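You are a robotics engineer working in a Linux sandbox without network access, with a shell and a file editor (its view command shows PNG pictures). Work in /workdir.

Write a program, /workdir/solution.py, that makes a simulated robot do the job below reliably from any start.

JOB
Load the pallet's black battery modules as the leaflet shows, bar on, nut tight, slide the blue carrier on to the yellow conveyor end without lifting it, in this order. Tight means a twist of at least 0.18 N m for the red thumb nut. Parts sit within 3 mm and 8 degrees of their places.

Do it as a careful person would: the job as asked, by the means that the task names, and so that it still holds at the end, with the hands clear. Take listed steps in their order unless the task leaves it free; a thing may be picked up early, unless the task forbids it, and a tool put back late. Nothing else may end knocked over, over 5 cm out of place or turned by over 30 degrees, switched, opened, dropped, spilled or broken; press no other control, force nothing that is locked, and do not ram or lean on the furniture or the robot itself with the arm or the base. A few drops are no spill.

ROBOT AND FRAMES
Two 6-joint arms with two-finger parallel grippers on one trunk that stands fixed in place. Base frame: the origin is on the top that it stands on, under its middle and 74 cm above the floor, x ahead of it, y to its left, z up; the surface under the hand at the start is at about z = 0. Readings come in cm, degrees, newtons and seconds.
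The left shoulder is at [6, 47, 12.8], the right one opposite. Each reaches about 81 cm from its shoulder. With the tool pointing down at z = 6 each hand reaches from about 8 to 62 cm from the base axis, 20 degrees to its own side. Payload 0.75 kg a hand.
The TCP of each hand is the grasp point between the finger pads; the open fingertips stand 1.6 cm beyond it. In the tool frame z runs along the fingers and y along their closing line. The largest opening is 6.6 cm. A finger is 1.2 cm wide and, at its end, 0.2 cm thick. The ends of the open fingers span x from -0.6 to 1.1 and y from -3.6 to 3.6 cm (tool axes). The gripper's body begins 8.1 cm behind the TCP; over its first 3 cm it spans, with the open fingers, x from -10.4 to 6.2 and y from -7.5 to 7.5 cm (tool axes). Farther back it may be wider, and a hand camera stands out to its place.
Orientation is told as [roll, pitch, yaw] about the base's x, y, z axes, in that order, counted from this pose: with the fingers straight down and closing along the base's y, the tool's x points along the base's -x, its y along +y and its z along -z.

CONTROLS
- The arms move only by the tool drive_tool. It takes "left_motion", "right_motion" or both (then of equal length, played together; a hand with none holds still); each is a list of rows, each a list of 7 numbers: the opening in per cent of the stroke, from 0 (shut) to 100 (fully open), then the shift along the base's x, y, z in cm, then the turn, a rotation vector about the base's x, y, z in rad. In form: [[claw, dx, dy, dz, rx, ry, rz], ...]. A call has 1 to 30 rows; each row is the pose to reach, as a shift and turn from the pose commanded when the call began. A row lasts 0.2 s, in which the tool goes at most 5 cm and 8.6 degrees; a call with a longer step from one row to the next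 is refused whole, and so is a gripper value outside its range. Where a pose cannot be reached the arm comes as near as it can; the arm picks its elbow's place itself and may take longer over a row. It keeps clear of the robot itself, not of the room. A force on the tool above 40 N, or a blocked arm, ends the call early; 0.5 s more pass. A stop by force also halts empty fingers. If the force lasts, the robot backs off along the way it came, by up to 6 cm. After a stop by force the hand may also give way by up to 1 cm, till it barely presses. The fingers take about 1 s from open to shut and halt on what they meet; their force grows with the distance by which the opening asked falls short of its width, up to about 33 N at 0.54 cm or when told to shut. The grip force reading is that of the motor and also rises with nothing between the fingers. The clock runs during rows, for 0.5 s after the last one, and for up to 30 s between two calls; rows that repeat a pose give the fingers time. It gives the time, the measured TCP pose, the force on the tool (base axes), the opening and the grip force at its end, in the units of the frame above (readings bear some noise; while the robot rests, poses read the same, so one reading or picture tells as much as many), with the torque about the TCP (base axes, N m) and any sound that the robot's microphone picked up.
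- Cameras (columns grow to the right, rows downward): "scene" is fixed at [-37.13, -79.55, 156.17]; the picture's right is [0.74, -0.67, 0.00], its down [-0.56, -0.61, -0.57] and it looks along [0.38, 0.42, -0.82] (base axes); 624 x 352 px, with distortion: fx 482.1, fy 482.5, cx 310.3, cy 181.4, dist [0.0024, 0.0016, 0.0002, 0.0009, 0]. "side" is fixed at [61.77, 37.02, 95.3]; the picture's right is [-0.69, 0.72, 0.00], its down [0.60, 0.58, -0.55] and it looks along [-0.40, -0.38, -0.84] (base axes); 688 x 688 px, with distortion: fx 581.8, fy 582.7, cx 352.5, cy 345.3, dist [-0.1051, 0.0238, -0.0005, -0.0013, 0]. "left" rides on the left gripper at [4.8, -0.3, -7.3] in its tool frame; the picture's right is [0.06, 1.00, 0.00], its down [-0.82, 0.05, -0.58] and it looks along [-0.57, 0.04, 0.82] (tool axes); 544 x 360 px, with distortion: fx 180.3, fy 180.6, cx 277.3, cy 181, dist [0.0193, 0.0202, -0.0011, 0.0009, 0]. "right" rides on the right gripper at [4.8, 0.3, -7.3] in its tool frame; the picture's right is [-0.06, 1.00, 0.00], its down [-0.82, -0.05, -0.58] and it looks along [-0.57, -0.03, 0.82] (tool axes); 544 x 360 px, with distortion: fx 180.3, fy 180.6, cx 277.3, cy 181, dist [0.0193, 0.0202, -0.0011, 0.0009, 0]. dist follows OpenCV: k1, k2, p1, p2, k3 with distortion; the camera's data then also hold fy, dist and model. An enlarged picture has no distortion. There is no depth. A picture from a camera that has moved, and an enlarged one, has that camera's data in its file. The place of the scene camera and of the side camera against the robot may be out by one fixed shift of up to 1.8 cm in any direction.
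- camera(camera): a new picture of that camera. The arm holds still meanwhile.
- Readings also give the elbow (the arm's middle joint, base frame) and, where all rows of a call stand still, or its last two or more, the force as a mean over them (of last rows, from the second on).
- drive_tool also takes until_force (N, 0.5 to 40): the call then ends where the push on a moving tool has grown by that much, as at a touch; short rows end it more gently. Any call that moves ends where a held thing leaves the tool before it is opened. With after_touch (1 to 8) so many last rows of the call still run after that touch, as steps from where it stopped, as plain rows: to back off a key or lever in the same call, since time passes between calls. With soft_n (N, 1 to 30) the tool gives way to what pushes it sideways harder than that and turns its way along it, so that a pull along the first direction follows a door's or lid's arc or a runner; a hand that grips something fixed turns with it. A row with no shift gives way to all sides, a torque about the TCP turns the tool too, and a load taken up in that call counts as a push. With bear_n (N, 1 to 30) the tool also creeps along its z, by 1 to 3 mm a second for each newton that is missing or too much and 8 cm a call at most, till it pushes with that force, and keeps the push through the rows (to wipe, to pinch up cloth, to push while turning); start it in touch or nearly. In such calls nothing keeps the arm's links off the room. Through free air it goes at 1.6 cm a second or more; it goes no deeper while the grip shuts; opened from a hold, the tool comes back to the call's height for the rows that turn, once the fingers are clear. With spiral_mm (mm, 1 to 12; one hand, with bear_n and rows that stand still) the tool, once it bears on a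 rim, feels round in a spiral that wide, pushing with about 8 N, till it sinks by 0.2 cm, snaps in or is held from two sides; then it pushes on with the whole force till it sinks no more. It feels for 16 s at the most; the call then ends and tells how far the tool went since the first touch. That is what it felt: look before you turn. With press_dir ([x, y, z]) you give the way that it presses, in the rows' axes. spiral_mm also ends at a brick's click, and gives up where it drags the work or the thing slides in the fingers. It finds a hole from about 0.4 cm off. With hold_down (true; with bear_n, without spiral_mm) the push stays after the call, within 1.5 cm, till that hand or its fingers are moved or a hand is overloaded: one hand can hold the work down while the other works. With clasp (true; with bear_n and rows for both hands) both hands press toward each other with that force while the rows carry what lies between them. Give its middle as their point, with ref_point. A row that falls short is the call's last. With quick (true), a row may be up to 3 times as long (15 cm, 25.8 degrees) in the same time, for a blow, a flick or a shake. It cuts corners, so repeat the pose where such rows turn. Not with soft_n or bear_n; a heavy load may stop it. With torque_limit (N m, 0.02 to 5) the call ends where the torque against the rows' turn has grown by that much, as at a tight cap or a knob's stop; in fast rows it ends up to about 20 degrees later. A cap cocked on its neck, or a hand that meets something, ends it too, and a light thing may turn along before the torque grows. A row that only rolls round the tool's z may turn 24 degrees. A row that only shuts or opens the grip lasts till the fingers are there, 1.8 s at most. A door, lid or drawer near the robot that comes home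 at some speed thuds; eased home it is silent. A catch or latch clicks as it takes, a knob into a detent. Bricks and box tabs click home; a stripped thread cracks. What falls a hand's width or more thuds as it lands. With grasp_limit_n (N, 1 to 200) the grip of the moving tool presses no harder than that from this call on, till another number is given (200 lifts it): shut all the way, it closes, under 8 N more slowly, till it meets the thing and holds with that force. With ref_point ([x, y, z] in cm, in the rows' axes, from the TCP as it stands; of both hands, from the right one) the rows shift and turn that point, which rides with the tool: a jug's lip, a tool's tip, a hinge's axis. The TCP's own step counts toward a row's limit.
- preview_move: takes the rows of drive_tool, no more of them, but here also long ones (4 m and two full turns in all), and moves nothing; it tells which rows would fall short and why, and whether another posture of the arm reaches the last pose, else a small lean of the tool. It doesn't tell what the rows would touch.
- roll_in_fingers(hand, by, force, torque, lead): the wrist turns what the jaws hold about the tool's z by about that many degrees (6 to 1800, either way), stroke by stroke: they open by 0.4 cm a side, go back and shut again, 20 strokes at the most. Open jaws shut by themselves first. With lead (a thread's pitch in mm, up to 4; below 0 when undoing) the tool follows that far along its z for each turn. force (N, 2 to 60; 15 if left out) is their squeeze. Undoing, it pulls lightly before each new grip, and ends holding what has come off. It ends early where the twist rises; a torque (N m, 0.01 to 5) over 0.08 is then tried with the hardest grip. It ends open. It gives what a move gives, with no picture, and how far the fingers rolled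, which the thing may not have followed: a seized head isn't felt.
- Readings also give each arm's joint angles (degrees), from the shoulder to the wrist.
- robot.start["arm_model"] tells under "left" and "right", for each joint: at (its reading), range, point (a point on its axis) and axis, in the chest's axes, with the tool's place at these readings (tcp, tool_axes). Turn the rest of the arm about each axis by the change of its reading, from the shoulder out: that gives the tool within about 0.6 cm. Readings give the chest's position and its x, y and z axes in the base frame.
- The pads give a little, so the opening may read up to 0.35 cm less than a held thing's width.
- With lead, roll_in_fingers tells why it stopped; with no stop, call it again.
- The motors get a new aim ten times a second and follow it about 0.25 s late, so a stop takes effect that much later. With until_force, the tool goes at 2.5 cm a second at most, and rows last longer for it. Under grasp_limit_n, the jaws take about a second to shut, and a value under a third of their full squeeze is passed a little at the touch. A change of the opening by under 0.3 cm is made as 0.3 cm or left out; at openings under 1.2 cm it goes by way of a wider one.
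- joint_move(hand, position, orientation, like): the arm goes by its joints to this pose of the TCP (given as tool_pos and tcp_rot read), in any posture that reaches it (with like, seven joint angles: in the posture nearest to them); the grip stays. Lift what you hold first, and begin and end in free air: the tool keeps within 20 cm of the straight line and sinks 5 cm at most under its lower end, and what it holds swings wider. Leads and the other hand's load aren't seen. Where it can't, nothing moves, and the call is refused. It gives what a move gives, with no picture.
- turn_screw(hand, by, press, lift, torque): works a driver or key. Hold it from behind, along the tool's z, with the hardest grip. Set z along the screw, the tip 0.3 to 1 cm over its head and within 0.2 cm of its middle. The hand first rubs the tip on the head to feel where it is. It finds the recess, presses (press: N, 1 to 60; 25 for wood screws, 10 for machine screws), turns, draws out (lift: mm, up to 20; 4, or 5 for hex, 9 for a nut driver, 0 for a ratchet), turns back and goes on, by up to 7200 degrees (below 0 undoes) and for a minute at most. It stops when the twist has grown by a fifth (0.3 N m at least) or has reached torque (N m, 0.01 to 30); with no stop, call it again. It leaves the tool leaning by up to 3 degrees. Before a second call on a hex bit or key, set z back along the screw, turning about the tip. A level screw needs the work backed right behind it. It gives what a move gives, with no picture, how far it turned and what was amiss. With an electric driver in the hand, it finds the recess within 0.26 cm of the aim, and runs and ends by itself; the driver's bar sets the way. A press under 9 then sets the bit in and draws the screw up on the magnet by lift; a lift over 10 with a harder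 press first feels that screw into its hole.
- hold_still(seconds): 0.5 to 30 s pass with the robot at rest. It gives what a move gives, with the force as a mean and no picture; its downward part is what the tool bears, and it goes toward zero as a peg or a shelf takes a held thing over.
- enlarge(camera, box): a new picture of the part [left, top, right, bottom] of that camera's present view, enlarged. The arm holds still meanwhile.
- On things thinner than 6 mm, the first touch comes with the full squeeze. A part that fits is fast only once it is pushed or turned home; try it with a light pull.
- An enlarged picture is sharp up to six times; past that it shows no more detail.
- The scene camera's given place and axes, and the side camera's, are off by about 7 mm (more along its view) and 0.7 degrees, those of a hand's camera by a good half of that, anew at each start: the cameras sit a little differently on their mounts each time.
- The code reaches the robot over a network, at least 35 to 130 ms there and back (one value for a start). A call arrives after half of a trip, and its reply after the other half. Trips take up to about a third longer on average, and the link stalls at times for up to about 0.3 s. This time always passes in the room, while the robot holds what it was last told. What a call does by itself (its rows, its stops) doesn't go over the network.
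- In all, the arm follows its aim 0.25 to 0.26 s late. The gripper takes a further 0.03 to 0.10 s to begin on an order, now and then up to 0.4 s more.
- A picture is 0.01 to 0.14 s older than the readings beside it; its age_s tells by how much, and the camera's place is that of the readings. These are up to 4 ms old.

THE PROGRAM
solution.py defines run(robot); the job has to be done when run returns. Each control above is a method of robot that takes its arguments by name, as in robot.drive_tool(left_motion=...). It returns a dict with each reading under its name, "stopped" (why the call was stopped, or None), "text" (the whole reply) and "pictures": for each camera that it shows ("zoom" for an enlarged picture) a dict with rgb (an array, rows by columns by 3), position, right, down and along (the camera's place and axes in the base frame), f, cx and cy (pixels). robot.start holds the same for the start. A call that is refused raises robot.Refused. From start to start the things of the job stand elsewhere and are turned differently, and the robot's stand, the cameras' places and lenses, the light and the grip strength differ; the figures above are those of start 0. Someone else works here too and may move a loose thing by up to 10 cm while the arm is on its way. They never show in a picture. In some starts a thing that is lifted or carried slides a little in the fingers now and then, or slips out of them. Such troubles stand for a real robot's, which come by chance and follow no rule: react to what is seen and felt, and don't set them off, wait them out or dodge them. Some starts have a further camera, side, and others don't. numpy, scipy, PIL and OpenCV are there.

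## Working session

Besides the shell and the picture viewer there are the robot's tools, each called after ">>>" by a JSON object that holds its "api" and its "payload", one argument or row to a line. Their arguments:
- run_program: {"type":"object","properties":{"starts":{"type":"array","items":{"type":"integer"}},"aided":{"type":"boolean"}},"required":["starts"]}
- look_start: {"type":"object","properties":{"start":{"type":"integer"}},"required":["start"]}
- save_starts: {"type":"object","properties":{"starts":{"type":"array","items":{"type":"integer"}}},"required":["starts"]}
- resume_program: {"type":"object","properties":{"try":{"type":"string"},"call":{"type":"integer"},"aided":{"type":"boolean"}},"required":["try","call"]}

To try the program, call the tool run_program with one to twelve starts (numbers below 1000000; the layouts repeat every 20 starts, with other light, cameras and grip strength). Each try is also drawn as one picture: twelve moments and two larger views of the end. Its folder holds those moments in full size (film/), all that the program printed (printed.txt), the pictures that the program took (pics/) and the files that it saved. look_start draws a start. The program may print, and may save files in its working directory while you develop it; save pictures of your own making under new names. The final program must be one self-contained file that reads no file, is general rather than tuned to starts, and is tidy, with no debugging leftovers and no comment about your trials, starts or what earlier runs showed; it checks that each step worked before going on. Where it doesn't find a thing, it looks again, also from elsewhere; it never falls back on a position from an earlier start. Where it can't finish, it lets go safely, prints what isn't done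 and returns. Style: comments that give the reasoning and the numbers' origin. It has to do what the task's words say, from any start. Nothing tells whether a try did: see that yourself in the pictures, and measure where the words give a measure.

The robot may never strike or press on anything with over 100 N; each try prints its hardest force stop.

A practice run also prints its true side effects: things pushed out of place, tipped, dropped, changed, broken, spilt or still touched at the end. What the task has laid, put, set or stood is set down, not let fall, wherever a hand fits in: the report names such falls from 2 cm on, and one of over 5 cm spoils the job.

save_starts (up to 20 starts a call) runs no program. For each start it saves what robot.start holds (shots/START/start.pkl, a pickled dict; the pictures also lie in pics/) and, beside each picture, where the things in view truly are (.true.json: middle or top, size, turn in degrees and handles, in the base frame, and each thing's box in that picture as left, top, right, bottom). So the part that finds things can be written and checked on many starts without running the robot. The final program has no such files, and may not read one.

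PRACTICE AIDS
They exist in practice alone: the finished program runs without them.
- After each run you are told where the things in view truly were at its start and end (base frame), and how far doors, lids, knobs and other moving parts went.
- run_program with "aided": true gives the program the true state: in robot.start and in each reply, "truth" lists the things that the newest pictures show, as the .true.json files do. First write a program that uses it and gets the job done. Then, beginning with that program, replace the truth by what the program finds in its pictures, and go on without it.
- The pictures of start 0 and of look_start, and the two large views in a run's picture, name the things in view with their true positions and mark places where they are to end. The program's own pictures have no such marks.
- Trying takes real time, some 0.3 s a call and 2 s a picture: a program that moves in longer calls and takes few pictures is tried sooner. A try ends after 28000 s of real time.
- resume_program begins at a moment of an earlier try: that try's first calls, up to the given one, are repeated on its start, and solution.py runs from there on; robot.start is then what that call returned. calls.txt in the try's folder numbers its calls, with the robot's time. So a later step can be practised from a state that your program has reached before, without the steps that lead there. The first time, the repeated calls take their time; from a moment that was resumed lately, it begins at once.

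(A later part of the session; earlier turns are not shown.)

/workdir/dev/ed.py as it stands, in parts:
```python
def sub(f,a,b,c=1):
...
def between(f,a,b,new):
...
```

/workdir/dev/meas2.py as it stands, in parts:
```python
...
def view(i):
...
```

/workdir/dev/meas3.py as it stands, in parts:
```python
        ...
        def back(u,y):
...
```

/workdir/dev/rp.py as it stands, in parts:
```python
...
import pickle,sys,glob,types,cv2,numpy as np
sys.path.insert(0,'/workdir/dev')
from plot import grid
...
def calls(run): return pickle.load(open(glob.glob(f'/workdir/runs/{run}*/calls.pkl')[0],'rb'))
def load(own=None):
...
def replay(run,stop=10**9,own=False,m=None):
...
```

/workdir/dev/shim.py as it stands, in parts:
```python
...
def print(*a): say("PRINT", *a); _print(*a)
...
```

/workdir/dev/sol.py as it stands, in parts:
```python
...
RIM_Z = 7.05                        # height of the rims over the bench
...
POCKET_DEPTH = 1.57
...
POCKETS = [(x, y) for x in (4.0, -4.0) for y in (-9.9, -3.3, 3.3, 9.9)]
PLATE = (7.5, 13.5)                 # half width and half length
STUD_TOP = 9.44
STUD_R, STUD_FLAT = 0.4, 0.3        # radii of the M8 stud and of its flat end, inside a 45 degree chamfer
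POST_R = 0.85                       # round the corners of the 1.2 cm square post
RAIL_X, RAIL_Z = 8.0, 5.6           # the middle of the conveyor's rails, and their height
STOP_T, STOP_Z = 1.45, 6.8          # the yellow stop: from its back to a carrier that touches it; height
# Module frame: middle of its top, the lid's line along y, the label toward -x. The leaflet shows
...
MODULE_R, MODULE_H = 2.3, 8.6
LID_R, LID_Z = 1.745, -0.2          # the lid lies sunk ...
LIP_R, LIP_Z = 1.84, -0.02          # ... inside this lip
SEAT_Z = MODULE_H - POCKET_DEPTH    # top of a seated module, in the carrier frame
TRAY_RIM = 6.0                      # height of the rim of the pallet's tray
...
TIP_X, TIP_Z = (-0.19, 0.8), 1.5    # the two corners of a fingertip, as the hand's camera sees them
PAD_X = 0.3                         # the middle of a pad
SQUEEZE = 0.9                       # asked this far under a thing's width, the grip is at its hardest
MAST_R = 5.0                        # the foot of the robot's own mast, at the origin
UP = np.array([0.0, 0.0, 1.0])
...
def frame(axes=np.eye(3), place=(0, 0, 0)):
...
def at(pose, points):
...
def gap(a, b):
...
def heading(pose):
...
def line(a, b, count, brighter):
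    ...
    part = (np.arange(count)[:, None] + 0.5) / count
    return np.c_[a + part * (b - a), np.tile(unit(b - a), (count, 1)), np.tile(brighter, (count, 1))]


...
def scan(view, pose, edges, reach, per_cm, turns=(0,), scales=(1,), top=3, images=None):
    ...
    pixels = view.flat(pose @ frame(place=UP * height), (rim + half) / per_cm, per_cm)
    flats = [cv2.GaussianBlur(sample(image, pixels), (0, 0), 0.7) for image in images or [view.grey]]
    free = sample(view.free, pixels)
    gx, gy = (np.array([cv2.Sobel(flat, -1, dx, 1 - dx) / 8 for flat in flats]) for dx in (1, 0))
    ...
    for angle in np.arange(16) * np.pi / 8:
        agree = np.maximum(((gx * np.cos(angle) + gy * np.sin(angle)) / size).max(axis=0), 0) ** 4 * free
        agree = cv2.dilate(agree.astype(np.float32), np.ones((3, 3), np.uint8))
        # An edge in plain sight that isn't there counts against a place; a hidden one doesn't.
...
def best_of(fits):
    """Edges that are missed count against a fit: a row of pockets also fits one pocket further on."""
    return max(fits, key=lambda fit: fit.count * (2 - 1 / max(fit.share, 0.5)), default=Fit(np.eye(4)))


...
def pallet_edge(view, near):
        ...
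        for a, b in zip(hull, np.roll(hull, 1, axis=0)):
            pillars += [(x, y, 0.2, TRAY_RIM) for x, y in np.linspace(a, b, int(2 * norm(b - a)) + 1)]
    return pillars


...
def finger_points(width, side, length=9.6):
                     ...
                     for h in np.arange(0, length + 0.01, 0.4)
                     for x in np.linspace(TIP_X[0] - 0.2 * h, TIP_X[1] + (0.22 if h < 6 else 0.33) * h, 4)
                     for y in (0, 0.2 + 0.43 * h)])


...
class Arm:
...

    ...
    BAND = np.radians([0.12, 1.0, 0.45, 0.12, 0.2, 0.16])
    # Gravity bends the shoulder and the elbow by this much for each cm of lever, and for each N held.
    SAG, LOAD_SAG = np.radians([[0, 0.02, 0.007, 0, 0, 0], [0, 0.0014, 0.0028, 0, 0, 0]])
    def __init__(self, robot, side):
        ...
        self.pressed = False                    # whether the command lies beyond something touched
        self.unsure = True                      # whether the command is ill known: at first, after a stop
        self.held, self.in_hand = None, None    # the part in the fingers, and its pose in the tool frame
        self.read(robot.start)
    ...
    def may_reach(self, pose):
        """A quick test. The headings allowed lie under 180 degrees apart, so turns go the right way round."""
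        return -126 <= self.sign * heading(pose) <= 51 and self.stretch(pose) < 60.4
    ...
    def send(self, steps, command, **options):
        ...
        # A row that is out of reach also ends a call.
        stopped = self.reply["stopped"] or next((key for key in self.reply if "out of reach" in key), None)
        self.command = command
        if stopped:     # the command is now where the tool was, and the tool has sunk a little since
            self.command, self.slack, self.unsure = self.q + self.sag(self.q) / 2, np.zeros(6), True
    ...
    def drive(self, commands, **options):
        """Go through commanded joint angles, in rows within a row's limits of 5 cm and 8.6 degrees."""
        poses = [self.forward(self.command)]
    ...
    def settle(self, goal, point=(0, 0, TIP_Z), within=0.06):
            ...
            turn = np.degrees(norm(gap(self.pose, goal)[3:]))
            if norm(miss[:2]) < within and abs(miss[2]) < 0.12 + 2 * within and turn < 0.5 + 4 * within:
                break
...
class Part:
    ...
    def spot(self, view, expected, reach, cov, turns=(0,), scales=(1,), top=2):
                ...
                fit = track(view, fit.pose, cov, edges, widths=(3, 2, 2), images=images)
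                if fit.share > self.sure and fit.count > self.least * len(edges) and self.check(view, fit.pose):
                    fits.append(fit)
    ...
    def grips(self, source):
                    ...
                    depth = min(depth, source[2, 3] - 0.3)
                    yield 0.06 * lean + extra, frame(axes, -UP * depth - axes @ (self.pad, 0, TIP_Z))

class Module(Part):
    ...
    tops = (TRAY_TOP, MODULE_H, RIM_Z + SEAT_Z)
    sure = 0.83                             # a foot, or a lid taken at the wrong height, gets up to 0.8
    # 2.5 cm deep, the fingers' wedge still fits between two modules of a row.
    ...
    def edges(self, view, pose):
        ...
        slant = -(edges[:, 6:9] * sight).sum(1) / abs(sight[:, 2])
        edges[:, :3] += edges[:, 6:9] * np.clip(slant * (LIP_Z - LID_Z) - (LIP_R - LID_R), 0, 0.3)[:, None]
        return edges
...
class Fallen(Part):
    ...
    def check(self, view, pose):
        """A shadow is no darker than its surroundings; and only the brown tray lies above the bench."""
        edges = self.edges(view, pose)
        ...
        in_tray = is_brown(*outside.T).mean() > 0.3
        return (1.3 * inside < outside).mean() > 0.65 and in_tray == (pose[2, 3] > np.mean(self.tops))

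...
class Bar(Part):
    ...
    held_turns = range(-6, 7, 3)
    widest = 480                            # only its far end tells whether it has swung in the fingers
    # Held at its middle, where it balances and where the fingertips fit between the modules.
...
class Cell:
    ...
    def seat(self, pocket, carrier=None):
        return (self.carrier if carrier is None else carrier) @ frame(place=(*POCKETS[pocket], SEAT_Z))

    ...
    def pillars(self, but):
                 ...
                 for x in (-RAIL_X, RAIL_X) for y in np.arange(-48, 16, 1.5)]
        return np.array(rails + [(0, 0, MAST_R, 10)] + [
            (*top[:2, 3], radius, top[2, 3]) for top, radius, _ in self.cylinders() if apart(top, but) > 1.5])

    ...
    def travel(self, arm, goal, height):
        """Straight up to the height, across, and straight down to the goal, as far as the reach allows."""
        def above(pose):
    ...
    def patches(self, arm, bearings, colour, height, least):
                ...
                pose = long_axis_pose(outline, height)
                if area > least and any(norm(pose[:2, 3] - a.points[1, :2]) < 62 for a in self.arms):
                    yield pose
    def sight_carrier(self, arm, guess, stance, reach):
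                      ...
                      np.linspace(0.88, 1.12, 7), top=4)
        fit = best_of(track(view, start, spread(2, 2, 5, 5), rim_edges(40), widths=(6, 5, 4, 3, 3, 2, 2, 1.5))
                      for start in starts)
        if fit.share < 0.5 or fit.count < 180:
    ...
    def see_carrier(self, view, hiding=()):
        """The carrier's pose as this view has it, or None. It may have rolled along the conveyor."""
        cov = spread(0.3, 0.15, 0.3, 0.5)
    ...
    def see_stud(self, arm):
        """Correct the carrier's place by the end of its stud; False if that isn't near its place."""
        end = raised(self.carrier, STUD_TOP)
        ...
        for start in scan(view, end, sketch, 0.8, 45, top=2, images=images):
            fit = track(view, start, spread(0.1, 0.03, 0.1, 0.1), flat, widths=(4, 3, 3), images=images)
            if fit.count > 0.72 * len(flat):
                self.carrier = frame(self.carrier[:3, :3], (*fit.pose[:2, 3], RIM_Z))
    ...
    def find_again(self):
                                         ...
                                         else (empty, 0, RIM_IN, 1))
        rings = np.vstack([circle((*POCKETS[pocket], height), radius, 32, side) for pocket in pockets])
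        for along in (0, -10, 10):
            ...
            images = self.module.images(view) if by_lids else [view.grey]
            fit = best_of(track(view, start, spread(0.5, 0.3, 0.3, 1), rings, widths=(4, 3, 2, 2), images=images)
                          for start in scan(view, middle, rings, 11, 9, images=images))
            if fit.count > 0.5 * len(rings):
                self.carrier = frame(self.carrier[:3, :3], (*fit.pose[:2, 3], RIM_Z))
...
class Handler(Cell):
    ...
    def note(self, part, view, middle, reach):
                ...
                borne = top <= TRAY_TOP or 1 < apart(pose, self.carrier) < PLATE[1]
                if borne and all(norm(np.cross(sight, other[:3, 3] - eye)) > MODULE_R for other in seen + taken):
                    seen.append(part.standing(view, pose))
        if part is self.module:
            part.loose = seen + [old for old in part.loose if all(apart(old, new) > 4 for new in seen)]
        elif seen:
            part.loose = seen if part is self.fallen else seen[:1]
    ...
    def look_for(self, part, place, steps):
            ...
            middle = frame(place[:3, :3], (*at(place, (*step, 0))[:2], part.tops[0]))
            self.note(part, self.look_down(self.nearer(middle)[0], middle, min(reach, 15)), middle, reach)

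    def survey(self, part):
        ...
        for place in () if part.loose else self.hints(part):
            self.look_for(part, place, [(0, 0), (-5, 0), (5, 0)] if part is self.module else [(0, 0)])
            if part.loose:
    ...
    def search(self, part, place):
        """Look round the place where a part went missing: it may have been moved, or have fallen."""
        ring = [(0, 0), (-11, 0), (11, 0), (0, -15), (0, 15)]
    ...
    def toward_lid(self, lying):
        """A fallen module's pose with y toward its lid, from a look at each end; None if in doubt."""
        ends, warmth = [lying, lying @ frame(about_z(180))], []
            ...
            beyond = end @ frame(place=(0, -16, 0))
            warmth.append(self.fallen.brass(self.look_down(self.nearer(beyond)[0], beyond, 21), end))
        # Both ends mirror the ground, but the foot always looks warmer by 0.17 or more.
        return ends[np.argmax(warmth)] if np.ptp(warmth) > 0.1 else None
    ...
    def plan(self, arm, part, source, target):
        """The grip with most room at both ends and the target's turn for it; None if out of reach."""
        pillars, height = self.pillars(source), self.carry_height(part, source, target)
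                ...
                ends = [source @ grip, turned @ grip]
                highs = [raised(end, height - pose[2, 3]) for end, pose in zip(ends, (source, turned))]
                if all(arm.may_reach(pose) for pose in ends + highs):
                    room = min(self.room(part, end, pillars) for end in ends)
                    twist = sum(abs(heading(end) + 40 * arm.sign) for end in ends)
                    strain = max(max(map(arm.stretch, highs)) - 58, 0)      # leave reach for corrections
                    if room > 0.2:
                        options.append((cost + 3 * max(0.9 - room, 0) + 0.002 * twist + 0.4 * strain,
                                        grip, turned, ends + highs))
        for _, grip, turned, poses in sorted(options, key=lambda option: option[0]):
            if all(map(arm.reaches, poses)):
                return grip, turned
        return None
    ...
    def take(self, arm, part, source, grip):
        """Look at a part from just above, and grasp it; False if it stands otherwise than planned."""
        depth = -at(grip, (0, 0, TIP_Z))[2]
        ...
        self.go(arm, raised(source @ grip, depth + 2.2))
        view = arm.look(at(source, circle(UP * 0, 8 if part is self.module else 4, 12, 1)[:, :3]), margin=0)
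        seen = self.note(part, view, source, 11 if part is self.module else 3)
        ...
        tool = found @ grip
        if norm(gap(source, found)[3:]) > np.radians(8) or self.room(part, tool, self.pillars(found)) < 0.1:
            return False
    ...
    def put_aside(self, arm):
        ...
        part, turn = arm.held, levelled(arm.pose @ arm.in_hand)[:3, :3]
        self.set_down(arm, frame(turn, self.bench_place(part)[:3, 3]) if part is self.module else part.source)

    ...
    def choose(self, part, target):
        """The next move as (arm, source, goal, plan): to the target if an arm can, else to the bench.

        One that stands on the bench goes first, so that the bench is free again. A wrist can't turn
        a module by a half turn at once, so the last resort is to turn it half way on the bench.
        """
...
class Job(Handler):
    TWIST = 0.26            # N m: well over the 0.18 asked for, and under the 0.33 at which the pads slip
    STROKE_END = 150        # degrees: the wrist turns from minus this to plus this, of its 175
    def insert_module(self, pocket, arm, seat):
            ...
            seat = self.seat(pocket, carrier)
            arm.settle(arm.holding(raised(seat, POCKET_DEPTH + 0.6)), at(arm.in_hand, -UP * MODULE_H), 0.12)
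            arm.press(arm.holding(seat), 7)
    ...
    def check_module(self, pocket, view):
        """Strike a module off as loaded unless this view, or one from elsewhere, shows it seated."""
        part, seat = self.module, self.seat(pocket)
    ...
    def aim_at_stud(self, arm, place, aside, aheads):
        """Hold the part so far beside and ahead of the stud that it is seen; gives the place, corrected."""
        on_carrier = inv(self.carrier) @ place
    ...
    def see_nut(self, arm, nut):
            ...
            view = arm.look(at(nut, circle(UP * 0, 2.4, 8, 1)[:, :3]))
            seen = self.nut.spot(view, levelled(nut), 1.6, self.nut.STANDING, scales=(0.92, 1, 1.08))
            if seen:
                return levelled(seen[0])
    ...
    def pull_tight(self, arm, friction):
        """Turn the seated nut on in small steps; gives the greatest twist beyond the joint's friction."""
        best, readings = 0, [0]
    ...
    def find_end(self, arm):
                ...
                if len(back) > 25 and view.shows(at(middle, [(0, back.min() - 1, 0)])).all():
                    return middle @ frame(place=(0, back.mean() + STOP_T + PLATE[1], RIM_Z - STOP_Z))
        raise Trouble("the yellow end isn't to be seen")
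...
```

```bash
cd /workdir; cp -r src src_pre_tidy; cat > /tmp/e3.py <<'E'
import sys;sys.path.insert(0,'/workdir/dev')
from ed import *
A,B,C,D,E,F,G=['src/'+n for n in 'a_base.py b_vision.py c_arm.py d_parts.py e_cell.py f_handler.py g_job.py'.split()]
sub(A,"# radii of the M8 stud and of its flat end, inside a 45 degree chamfer","# radii of the M8 stud and of its flat end (45 degree chamfer)")
sub(A,"STOP_T, STOP_Z = 1.45, 6.8          # the yellow stop: from its back to a carrier that touches it; height",
      "STOP_T = 1.45                       # from the yellow stop's back to a carrier that touches it\nSTOP_Z = 6.8                        # the stop's height")
sub(A,"# asked this far under a thing's width, the grip is at its hardest","# asked this far under a thing's width, the grip is hardest")
sub(B,"    return np.c_[a + part * (b - a), np.tile(unit(b - a), (count, 1)), np.tile(brighter, (count, 1))]",
      "    return np.c_[a + part * (b - a), np.tile([*unit(b - a), *brighter], (count, 1))]")
sub(B,"    flats = [cv2.GaussianBlur(sample(image, pixels), (0, 0), 0.7) for image in images or [view.grey]]",
      "    flats = [cv2.GaussianBlur(sample(image, pixels), (0, 0), 0.7)\n             for image in images or [view.grey]]")
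sub(B,"""        agree = np.maximum(((gx * np.cos(angle) + gy * np.sin(angle)) / size).max(axis=0), 0) ** 4 * free
""","""        cosine = ((gx * np.cos(angle) + gy * np.sin(angle)) / size).max(axis=0)
        agree = np.maximum(cosine, 0) ** 4 * free
""")
sub(B,'''"""Edges that are missed count against a fit: a row of pockets also fits one pocket further on."""''','''"""Missed edges count against a fit: a row of pockets also fits one pocket further on."""''')
sub(B,"    return max(fits, key=lambda fit: fit.count * (2 - 1 / max(fit.share, 0.5)), default=Fit(np.eye(4)))",
      "    return max(fits, key=lambda fit: fit.count * (2 - 1 / max(fit.share, 0.5)),\n               default=Fit(np.eye(4)))")
sub(B,"            pillars += [(x, y, 0.2, TRAY_RIM) for x, y in np.linspace(a, b, int(2 * norm(b - a)) + 1)]",
      "            count = int(2 * norm(b - a)) + 1\n            pillars += [(x, y, 0.2, TRAY_RIM) for x, y in np.linspace(a, b, count)]")
sub(C,"                     for x in np.linspace(TIP_X[0] - 0.2 * h, TIP_X[1] + (0.22 if h < 6 else 0.33) * h, 4)",
      "                     for x in np.linspace(TIP_X[0] - 0.2 * h,\n                                          TIP_X[1] + (0.22 if h < 6 else 0.33) * h, 4)")
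sub(C,"# Gravity bends the shoulder and the elbow by this much for each cm of lever, and for each N held.","# Gravity bends shoulder and elbow by this much for each cm of lever, and for each N held.")
sub(C,"# whether the command is ill known: at first, after a stop","# whether the command is ill known, as after a stop")
sub(C,"# the part in the fingers, and its pose in the tool frame","# the part held, and its pose in the tool frame")
sub(C,'''"""A quick test. The headings allowed lie under 180 degrees apart, so turns go the right way round."""''','''"""A quick test. Its headings span under 180 degrees, so turns go the right way round."""''')
sub(C,'''        stopped = self.reply["stopped"] or next((key for key in self.reply if "out of reach" in key), None)
''','''        fell_short = next((key for key in self.reply if "out of reach" in key), None)
        stopped = self.reply["stopped"] or fell_short
''')
sub(C,"# the command is now where the tool was, and the tool has sunk a little since","# the command is now where the tool was, which has sunk a little since")
sub(C,'''"""Go through commanded joint angles, in rows within a row's limits of 5 cm and 8.6 degrees."""''','''"""Go through commanded joint angles, within a row's limits of 5 cm and 8.6 degrees."""''')
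sub(C,"            if norm(miss[:2]) < within and abs(miss[2]) < 0.12 + 2 * within and turn < 0.5 + 4 * within:",
      "            if (norm(miss[:2]) < within and abs(miss[2]) < 0.12 + 2 * within\n                    and turn < 0.5 + 4 * within):")
sub(D,"                if fit.share > self.sure and fit.count > self.least * len(edges) and self.check(view, fit.pose):",
      "                if (fit.share > self.sure and fit.count > self.least * len(edges)\n                        and self.check(view, fit.pose)):")
sub(D,"                    yield 0.06 * lean + extra, frame(axes, -UP * depth - axes @ (self.pad, 0, TIP_Z))",
      "                    place = -UP * depth - axes @ (self.pad, 0, TIP_Z)\n                    yield 0.06 * lean + extra, frame(axes, place)")
sub(D,"# a foot, or a lid taken at the wrong height, gets up to 0.8","# strict, since a foot is round and much like a lid")
sub(D,"        edges[:, :3] += edges[:, 6:9] * np.clip(slant * (LIP_Z - LID_Z) - (LIP_R - LID_R), 0, 0.3)[:, None]",
      "        cut = np.clip(slant * (LIP_Z - LID_Z) - (LIP_R - LID_R), 0, 0.3)\n        edges[:, :3] += edges[:, 6:9] * cut[:, None]")
sub(D,'''"""A shadow is no darker than its surroundings; and only the brown tray lies above the bench."""''','''"""It is far darker than a shadow; and above the bench only the brown tray can bear it."""''')
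sub(D,"        return (1.3 * inside < outside).mean() > 0.65 and in_tray == (pose[2, 3] > np.mean(self.tops))",
      "        dark = (1.3 * inside < outside).mean() > 0.65\n        return dark and in_tray == (pose[2, 3] > np.mean(self.tops))")
sub(D,"# only its far end tells whether it has swung in the fingers","# only its far end tells if it has swung in the fingers")
sub(E,"        return (self.carrier if carrier is None else carrier) @ frame(place=(*POCKETS[pocket], SEAT_Z))",
      "        carrier = self.carrier if carrier is None else carrier\n        return carrier @ frame(place=(*POCKETS[pocket], SEAT_Z))")
sub(E,'''        return np.array(rails + [(0, 0, MAST_R, 10)] + [
            (*top[:2, 3], radius, top[2, 3]) for top, radius, _ in self.cylinders() if apart(top, but) > 1.5])''',
'''        things = [(*top[:2, 3], radius, top[2, 3])
                  for top, radius, _ in self.cylinders() if apart(top, but) > 1.5]
        return np.array(rails + [(0, 0, MAST_R, 10)] + things)''')
sub(E,'''"""Straight up to the height, across, and straight down to the goal, as far as the reach allows."""''','''"""Straight up to the height, across, and straight down, as far as the reach allows."""''')
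sub(E,"                if area > least and any(norm(pose[:2, 3] - a.points[1, :2]) < 62 for a in self.arms):",
      "                away = norm(pose[:2, 3] - self.nearer(pose)[0].points[1, :2])\n                if area > least and away < 62:      # farther from a shoulder, no hand gets at it")
sub(E,"        fit = best_of(track(view, start, spread(2, 2, 5, 5), rim_edges(40), widths=(6, 5, 4, 3, 3, 2, 2, 1.5))\n                      for start in starts)",
      "        fit = best_of(track(view, start, spread(2, 2, 5, 5), rim_edges(40),\n                            widths=(6, 5, 4, 3, 3, 2, 2, 1.5)) for start in starts)")
sub(E,'''"""The carrier's pose as this view has it, or None. It may have rolled along the conveyor."""''','''"""The carrier's pose in this view, or None. It may have rolled along the conveyor."""''')
sub(E,'''"""Correct the carrier's place by the end of its stud; False if that isn't near its place."""''','''"""Correct the carrier's place by the end of its stud; False if that isn't there."""''')
sub(E,"            fit = track(view, start, spread(0.1, 0.03, 0.1, 0.1), flat, widths=(4, 3, 3), images=images)",
      "            fit = track(view, start, spread(0.1, 0.03, 0.1, 0.1), flat,\n                        widths=(4, 3, 3), images=images)")
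sub(E,"        rings = np.vstack([circle((*POCKETS[pocket], height), radius, 32, side) for pocket in pockets])",
      "        rings = np.vstack([circle((*POCKETS[k], height), radius, 32, side) for k in pockets])")
sub(E,"""            fit = best_of(track(view, start, spread(0.5, 0.3, 0.3, 1), rings, widths=(4, 3, 2, 2), images=images)
""","""            fit = best_of(track(view, start, spread(0.5, 0.3, 0.3, 1), rings,
                                widths=(4, 3, 2, 2), images=images)
""")
sub(F,"                if borne and all(norm(np.cross(sight, other[:3, 3] - eye)) > MODULE_R for other in seen + taken):",
      "                if borne and all(norm(np.cross(sight, other[:3, 3] - eye)) > MODULE_R\n                                 for other in seen + taken):")
sub(F,"            part.loose = seen + [old for old in part.loose if all(apart(old, new) > 4 for new in seen)]",
      "            part.loose = seen + [old for old in part.loose\n                                 if all(apart(old, new) > 4 for new in seen)]")
sub(F,"            self.note(part, self.look_down(self.nearer(middle)[0], middle, min(reach, 15)), middle, reach)",
      "            view = self.look_down(self.nearer(middle)[0], middle, min(reach, 15))\n            self.note(part, view, middle, reach)")
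sub(F,"            self.look_for(part, place, [(0, 0), (-5, 0), (5, 0)] if part is self.module else [(0, 0)])",
      "            steps = [(0, 0), (-5, 0), (5, 0)] if part is self.module else [(0, 0)]\n            self.look_for(part, place, steps)")
sub(F,'''"""Look round the place where a part went missing: it may have been moved, or have fallen."""''','''"""Look round where a part went missing: it may have been moved, or have fallen."""''')
sub(F,'''"""A fallen module's pose with y toward its lid, from a look at each end; None if in doubt."""''','''"""A fallen module's pose with y toward its lid, by a look at each end; None if unsure."""''')
sub(F,"            warmth.append(self.fallen.brass(self.look_down(self.nearer(beyond)[0], beyond, 21), end))",
      "            view = self.look_down(self.nearer(beyond)[0], beyond, 21)\n            warmth.append(self.fallen.brass(view, end))")
sub(F,"# Both ends mirror the ground, but the foot always looks warmer by 0.17 or more.","# Both ends mirror the ground, so only their difference in warmth tells the brass foot.")
sub(F,'''"""The grip with most room at both ends and the target's turn for it; None if out of reach."""''','''"""The grip with most room at both ends, and the target as turned for it; or None."""''')
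between(F,"                highs = [raised(end, height","        for _, grip, turned, poses in sorted",
'''                highs = [raised(end, height - pose[2, 3])
                         for end, pose in zip(ends, (source, turned))]
                if not all(map(arm.may_reach, ends + highs)):
                    continue
                room = min(self.room(part, end, pillars) for end in ends)
                twist = sum(abs(heading(end) + 40 * arm.sign) for end in ends)
                strain = max(max(map(arm.stretch, highs)) - 58, 0)      # leave reach to correct
                if room > 0.2:
                    options.append((cost + 3 * max(0.9 - room, 0) + 0.002 * twist + 0.4 * strain,
                                    grip, turned, ends + highs))
''')
sub(F,'''"""Look at a part from just above, and grasp it; False if it stands otherwise than planned."""''','''"""Look at a part from just above, and grasp it; False if it doesn't stand as planned."""''')
sub(F,"        view = arm.look(at(source, circle(UP * 0, 8 if part is self.module else 4, 12, 1)[:, :3]), margin=0)",
      "        around = circle(UP * 0, 8 if part is self.module else 4, 12, 1)[:, :3]\n        view = arm.look(at(source, around), margin=0)")
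sub(F,"        if norm(gap(source, found)[3:]) > np.radians(8) or self.room(part, tool, self.pillars(found)) < 0.1:",
      "        if (norm(gap(source, found)[3:]) > np.radians(8)\n                or self.room(part, tool, self.pillars(found)) < 0.1):")
sub(F,"        self.set_down(arm, frame(turn, self.bench_place(part)[:3, 3]) if part is self.module else part.source)",
      "        spot = frame(turn, self.bench_place(part)[:3, 3]) if part is self.module else part.source\n        self.set_down(arm, spot)")
sub(F,'''        """The next move as (arm, source, goal, plan): to the target if an arm can, else to the bench.

        One that stands on the bench goes first, so that the bench is free again. A wrist can't turn
        a module by a half turn at once, so the last resort is to turn it half way on the bench.''',
'''        """The next move as (arm, source, goal, plan): to the target, or else to the bench.

        One that stands on the bench goes first, so that the bench is free again. A wrist can't
        turn a module right round in one go, so the last resort is to set it down turned half way.''')
sub(G,"    TWIST = 0.26            # N m: well over the 0.18 asked for, and under the 0.33 at which the pads slip",
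      "    TWIST = 0.26            # N m: well over the 0.18 asked for; the pads slip at about 0.33")
sub(G,"            arm.settle(arm.holding(raised(seat, POCKET_DEPTH + 0.6)), at(arm.in_hand, -UP * MODULE_H), 0.12)",
      "            foot = at(arm.in_hand, -UP * MODULE_H)\n            arm.settle(arm.holding(raised(seat, POCKET_DEPTH + 0.6)), foot, 0.12)")
sub(G,'''"""Strike a module off as loaded unless this view, or one from elsewhere, shows it seated."""''','''"""Strike a module off unless this view, or one from elsewhere, shows it seated."""''')
sub(G,'''"""Hold the part so far beside and ahead of the stud that it is seen; gives the place, corrected."""''','''"""Hold the part beside and ahead of the stud, to see that; gives the place, corrected."""''')
sub(G,"            seen = self.nut.spot(view, levelled(nut), 1.6, self.nut.STANDING, scales=(0.92, 1, 1.08))",
      "            seen = self.nut.spot(view, levelled(nut), 1.6, self.nut.STANDING,\n                                 scales=(0.92, 1, 1.08))")
sub(G,'''"""Turn the seated nut on in small steps; gives the greatest twist beyond the joint's friction."""''','''"""Turn the seated nut on in small steps; gives the greatest twist beyond the friction."""''')
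sub(G,"                    return middle @ frame(place=(0, back.mean() + STOP_T + PLATE[1], RIM_Z - STOP_Z))",
      "                    ahead = back.mean() + STOP_T + PLATE[1]\n                    return middle @ frame(place=(0, ahead, RIM_Z - STOP_Z))")
E
python3 /tmp/e3.py; ./build.sh dev/shim.py; awk 'length>100 {print FILENAME":"FNR": "$0}' src/*.py; wc dev/sol.py
cat > dev/same.py <<'E'
from rp import *
import io,contextlib
run=sys.argv[1]
start,C=calls(run)
m=load()
buf=io.StringIO()
with contextlib.redirect_stdout(buf): replay(run,m=m)
print(buf.getvalue()[-600:])
worst=0
for k,(a,b) in enumerate(zip(C,m.CALLS)):
    if a[1].keys()!=b[1].keys(): print('keys differ',k);break
    for key in a[1]:
        if isinstance(a[1][key],str): assert a[1][key]==b[1][key]; continue
        x,y=np.array(a[1][key],float),np.array(b[1][key],float)
        d=abs(x-y).max() if x.shape==y.shape else 99
        if d>1e-3 and worst<=1e-3: print('first diff',k,key,d)
        worst=max(worst,d)
print(run,len(C),len(m.CALLS),worst)
E
cd dev; export OMP_NUM_THREADS=1 OPENBLAS_NUM_THREADS=1; (python3 same.py 029_start116 & python3 same.py 029_start114; wait)
```

```text
 1718 10968 86046 dev/sol.py
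Calibrated on 10 pictures, with a misfit of 0.5 sigma.
The nut is down on the bar, and tight with 0.30 N m.
The carrier stands on the yellow end, against the stop.

029_start116 383 383 0
Calibrated on 10 pictures, with a misfit of 1.0 sigma.
The module: it slipped out of the fingers.
The nut is down on the bar, and tight with 0.29 N m.
The carrier stands on the yellow end, against the stop.

029_start114 421 421 0
```

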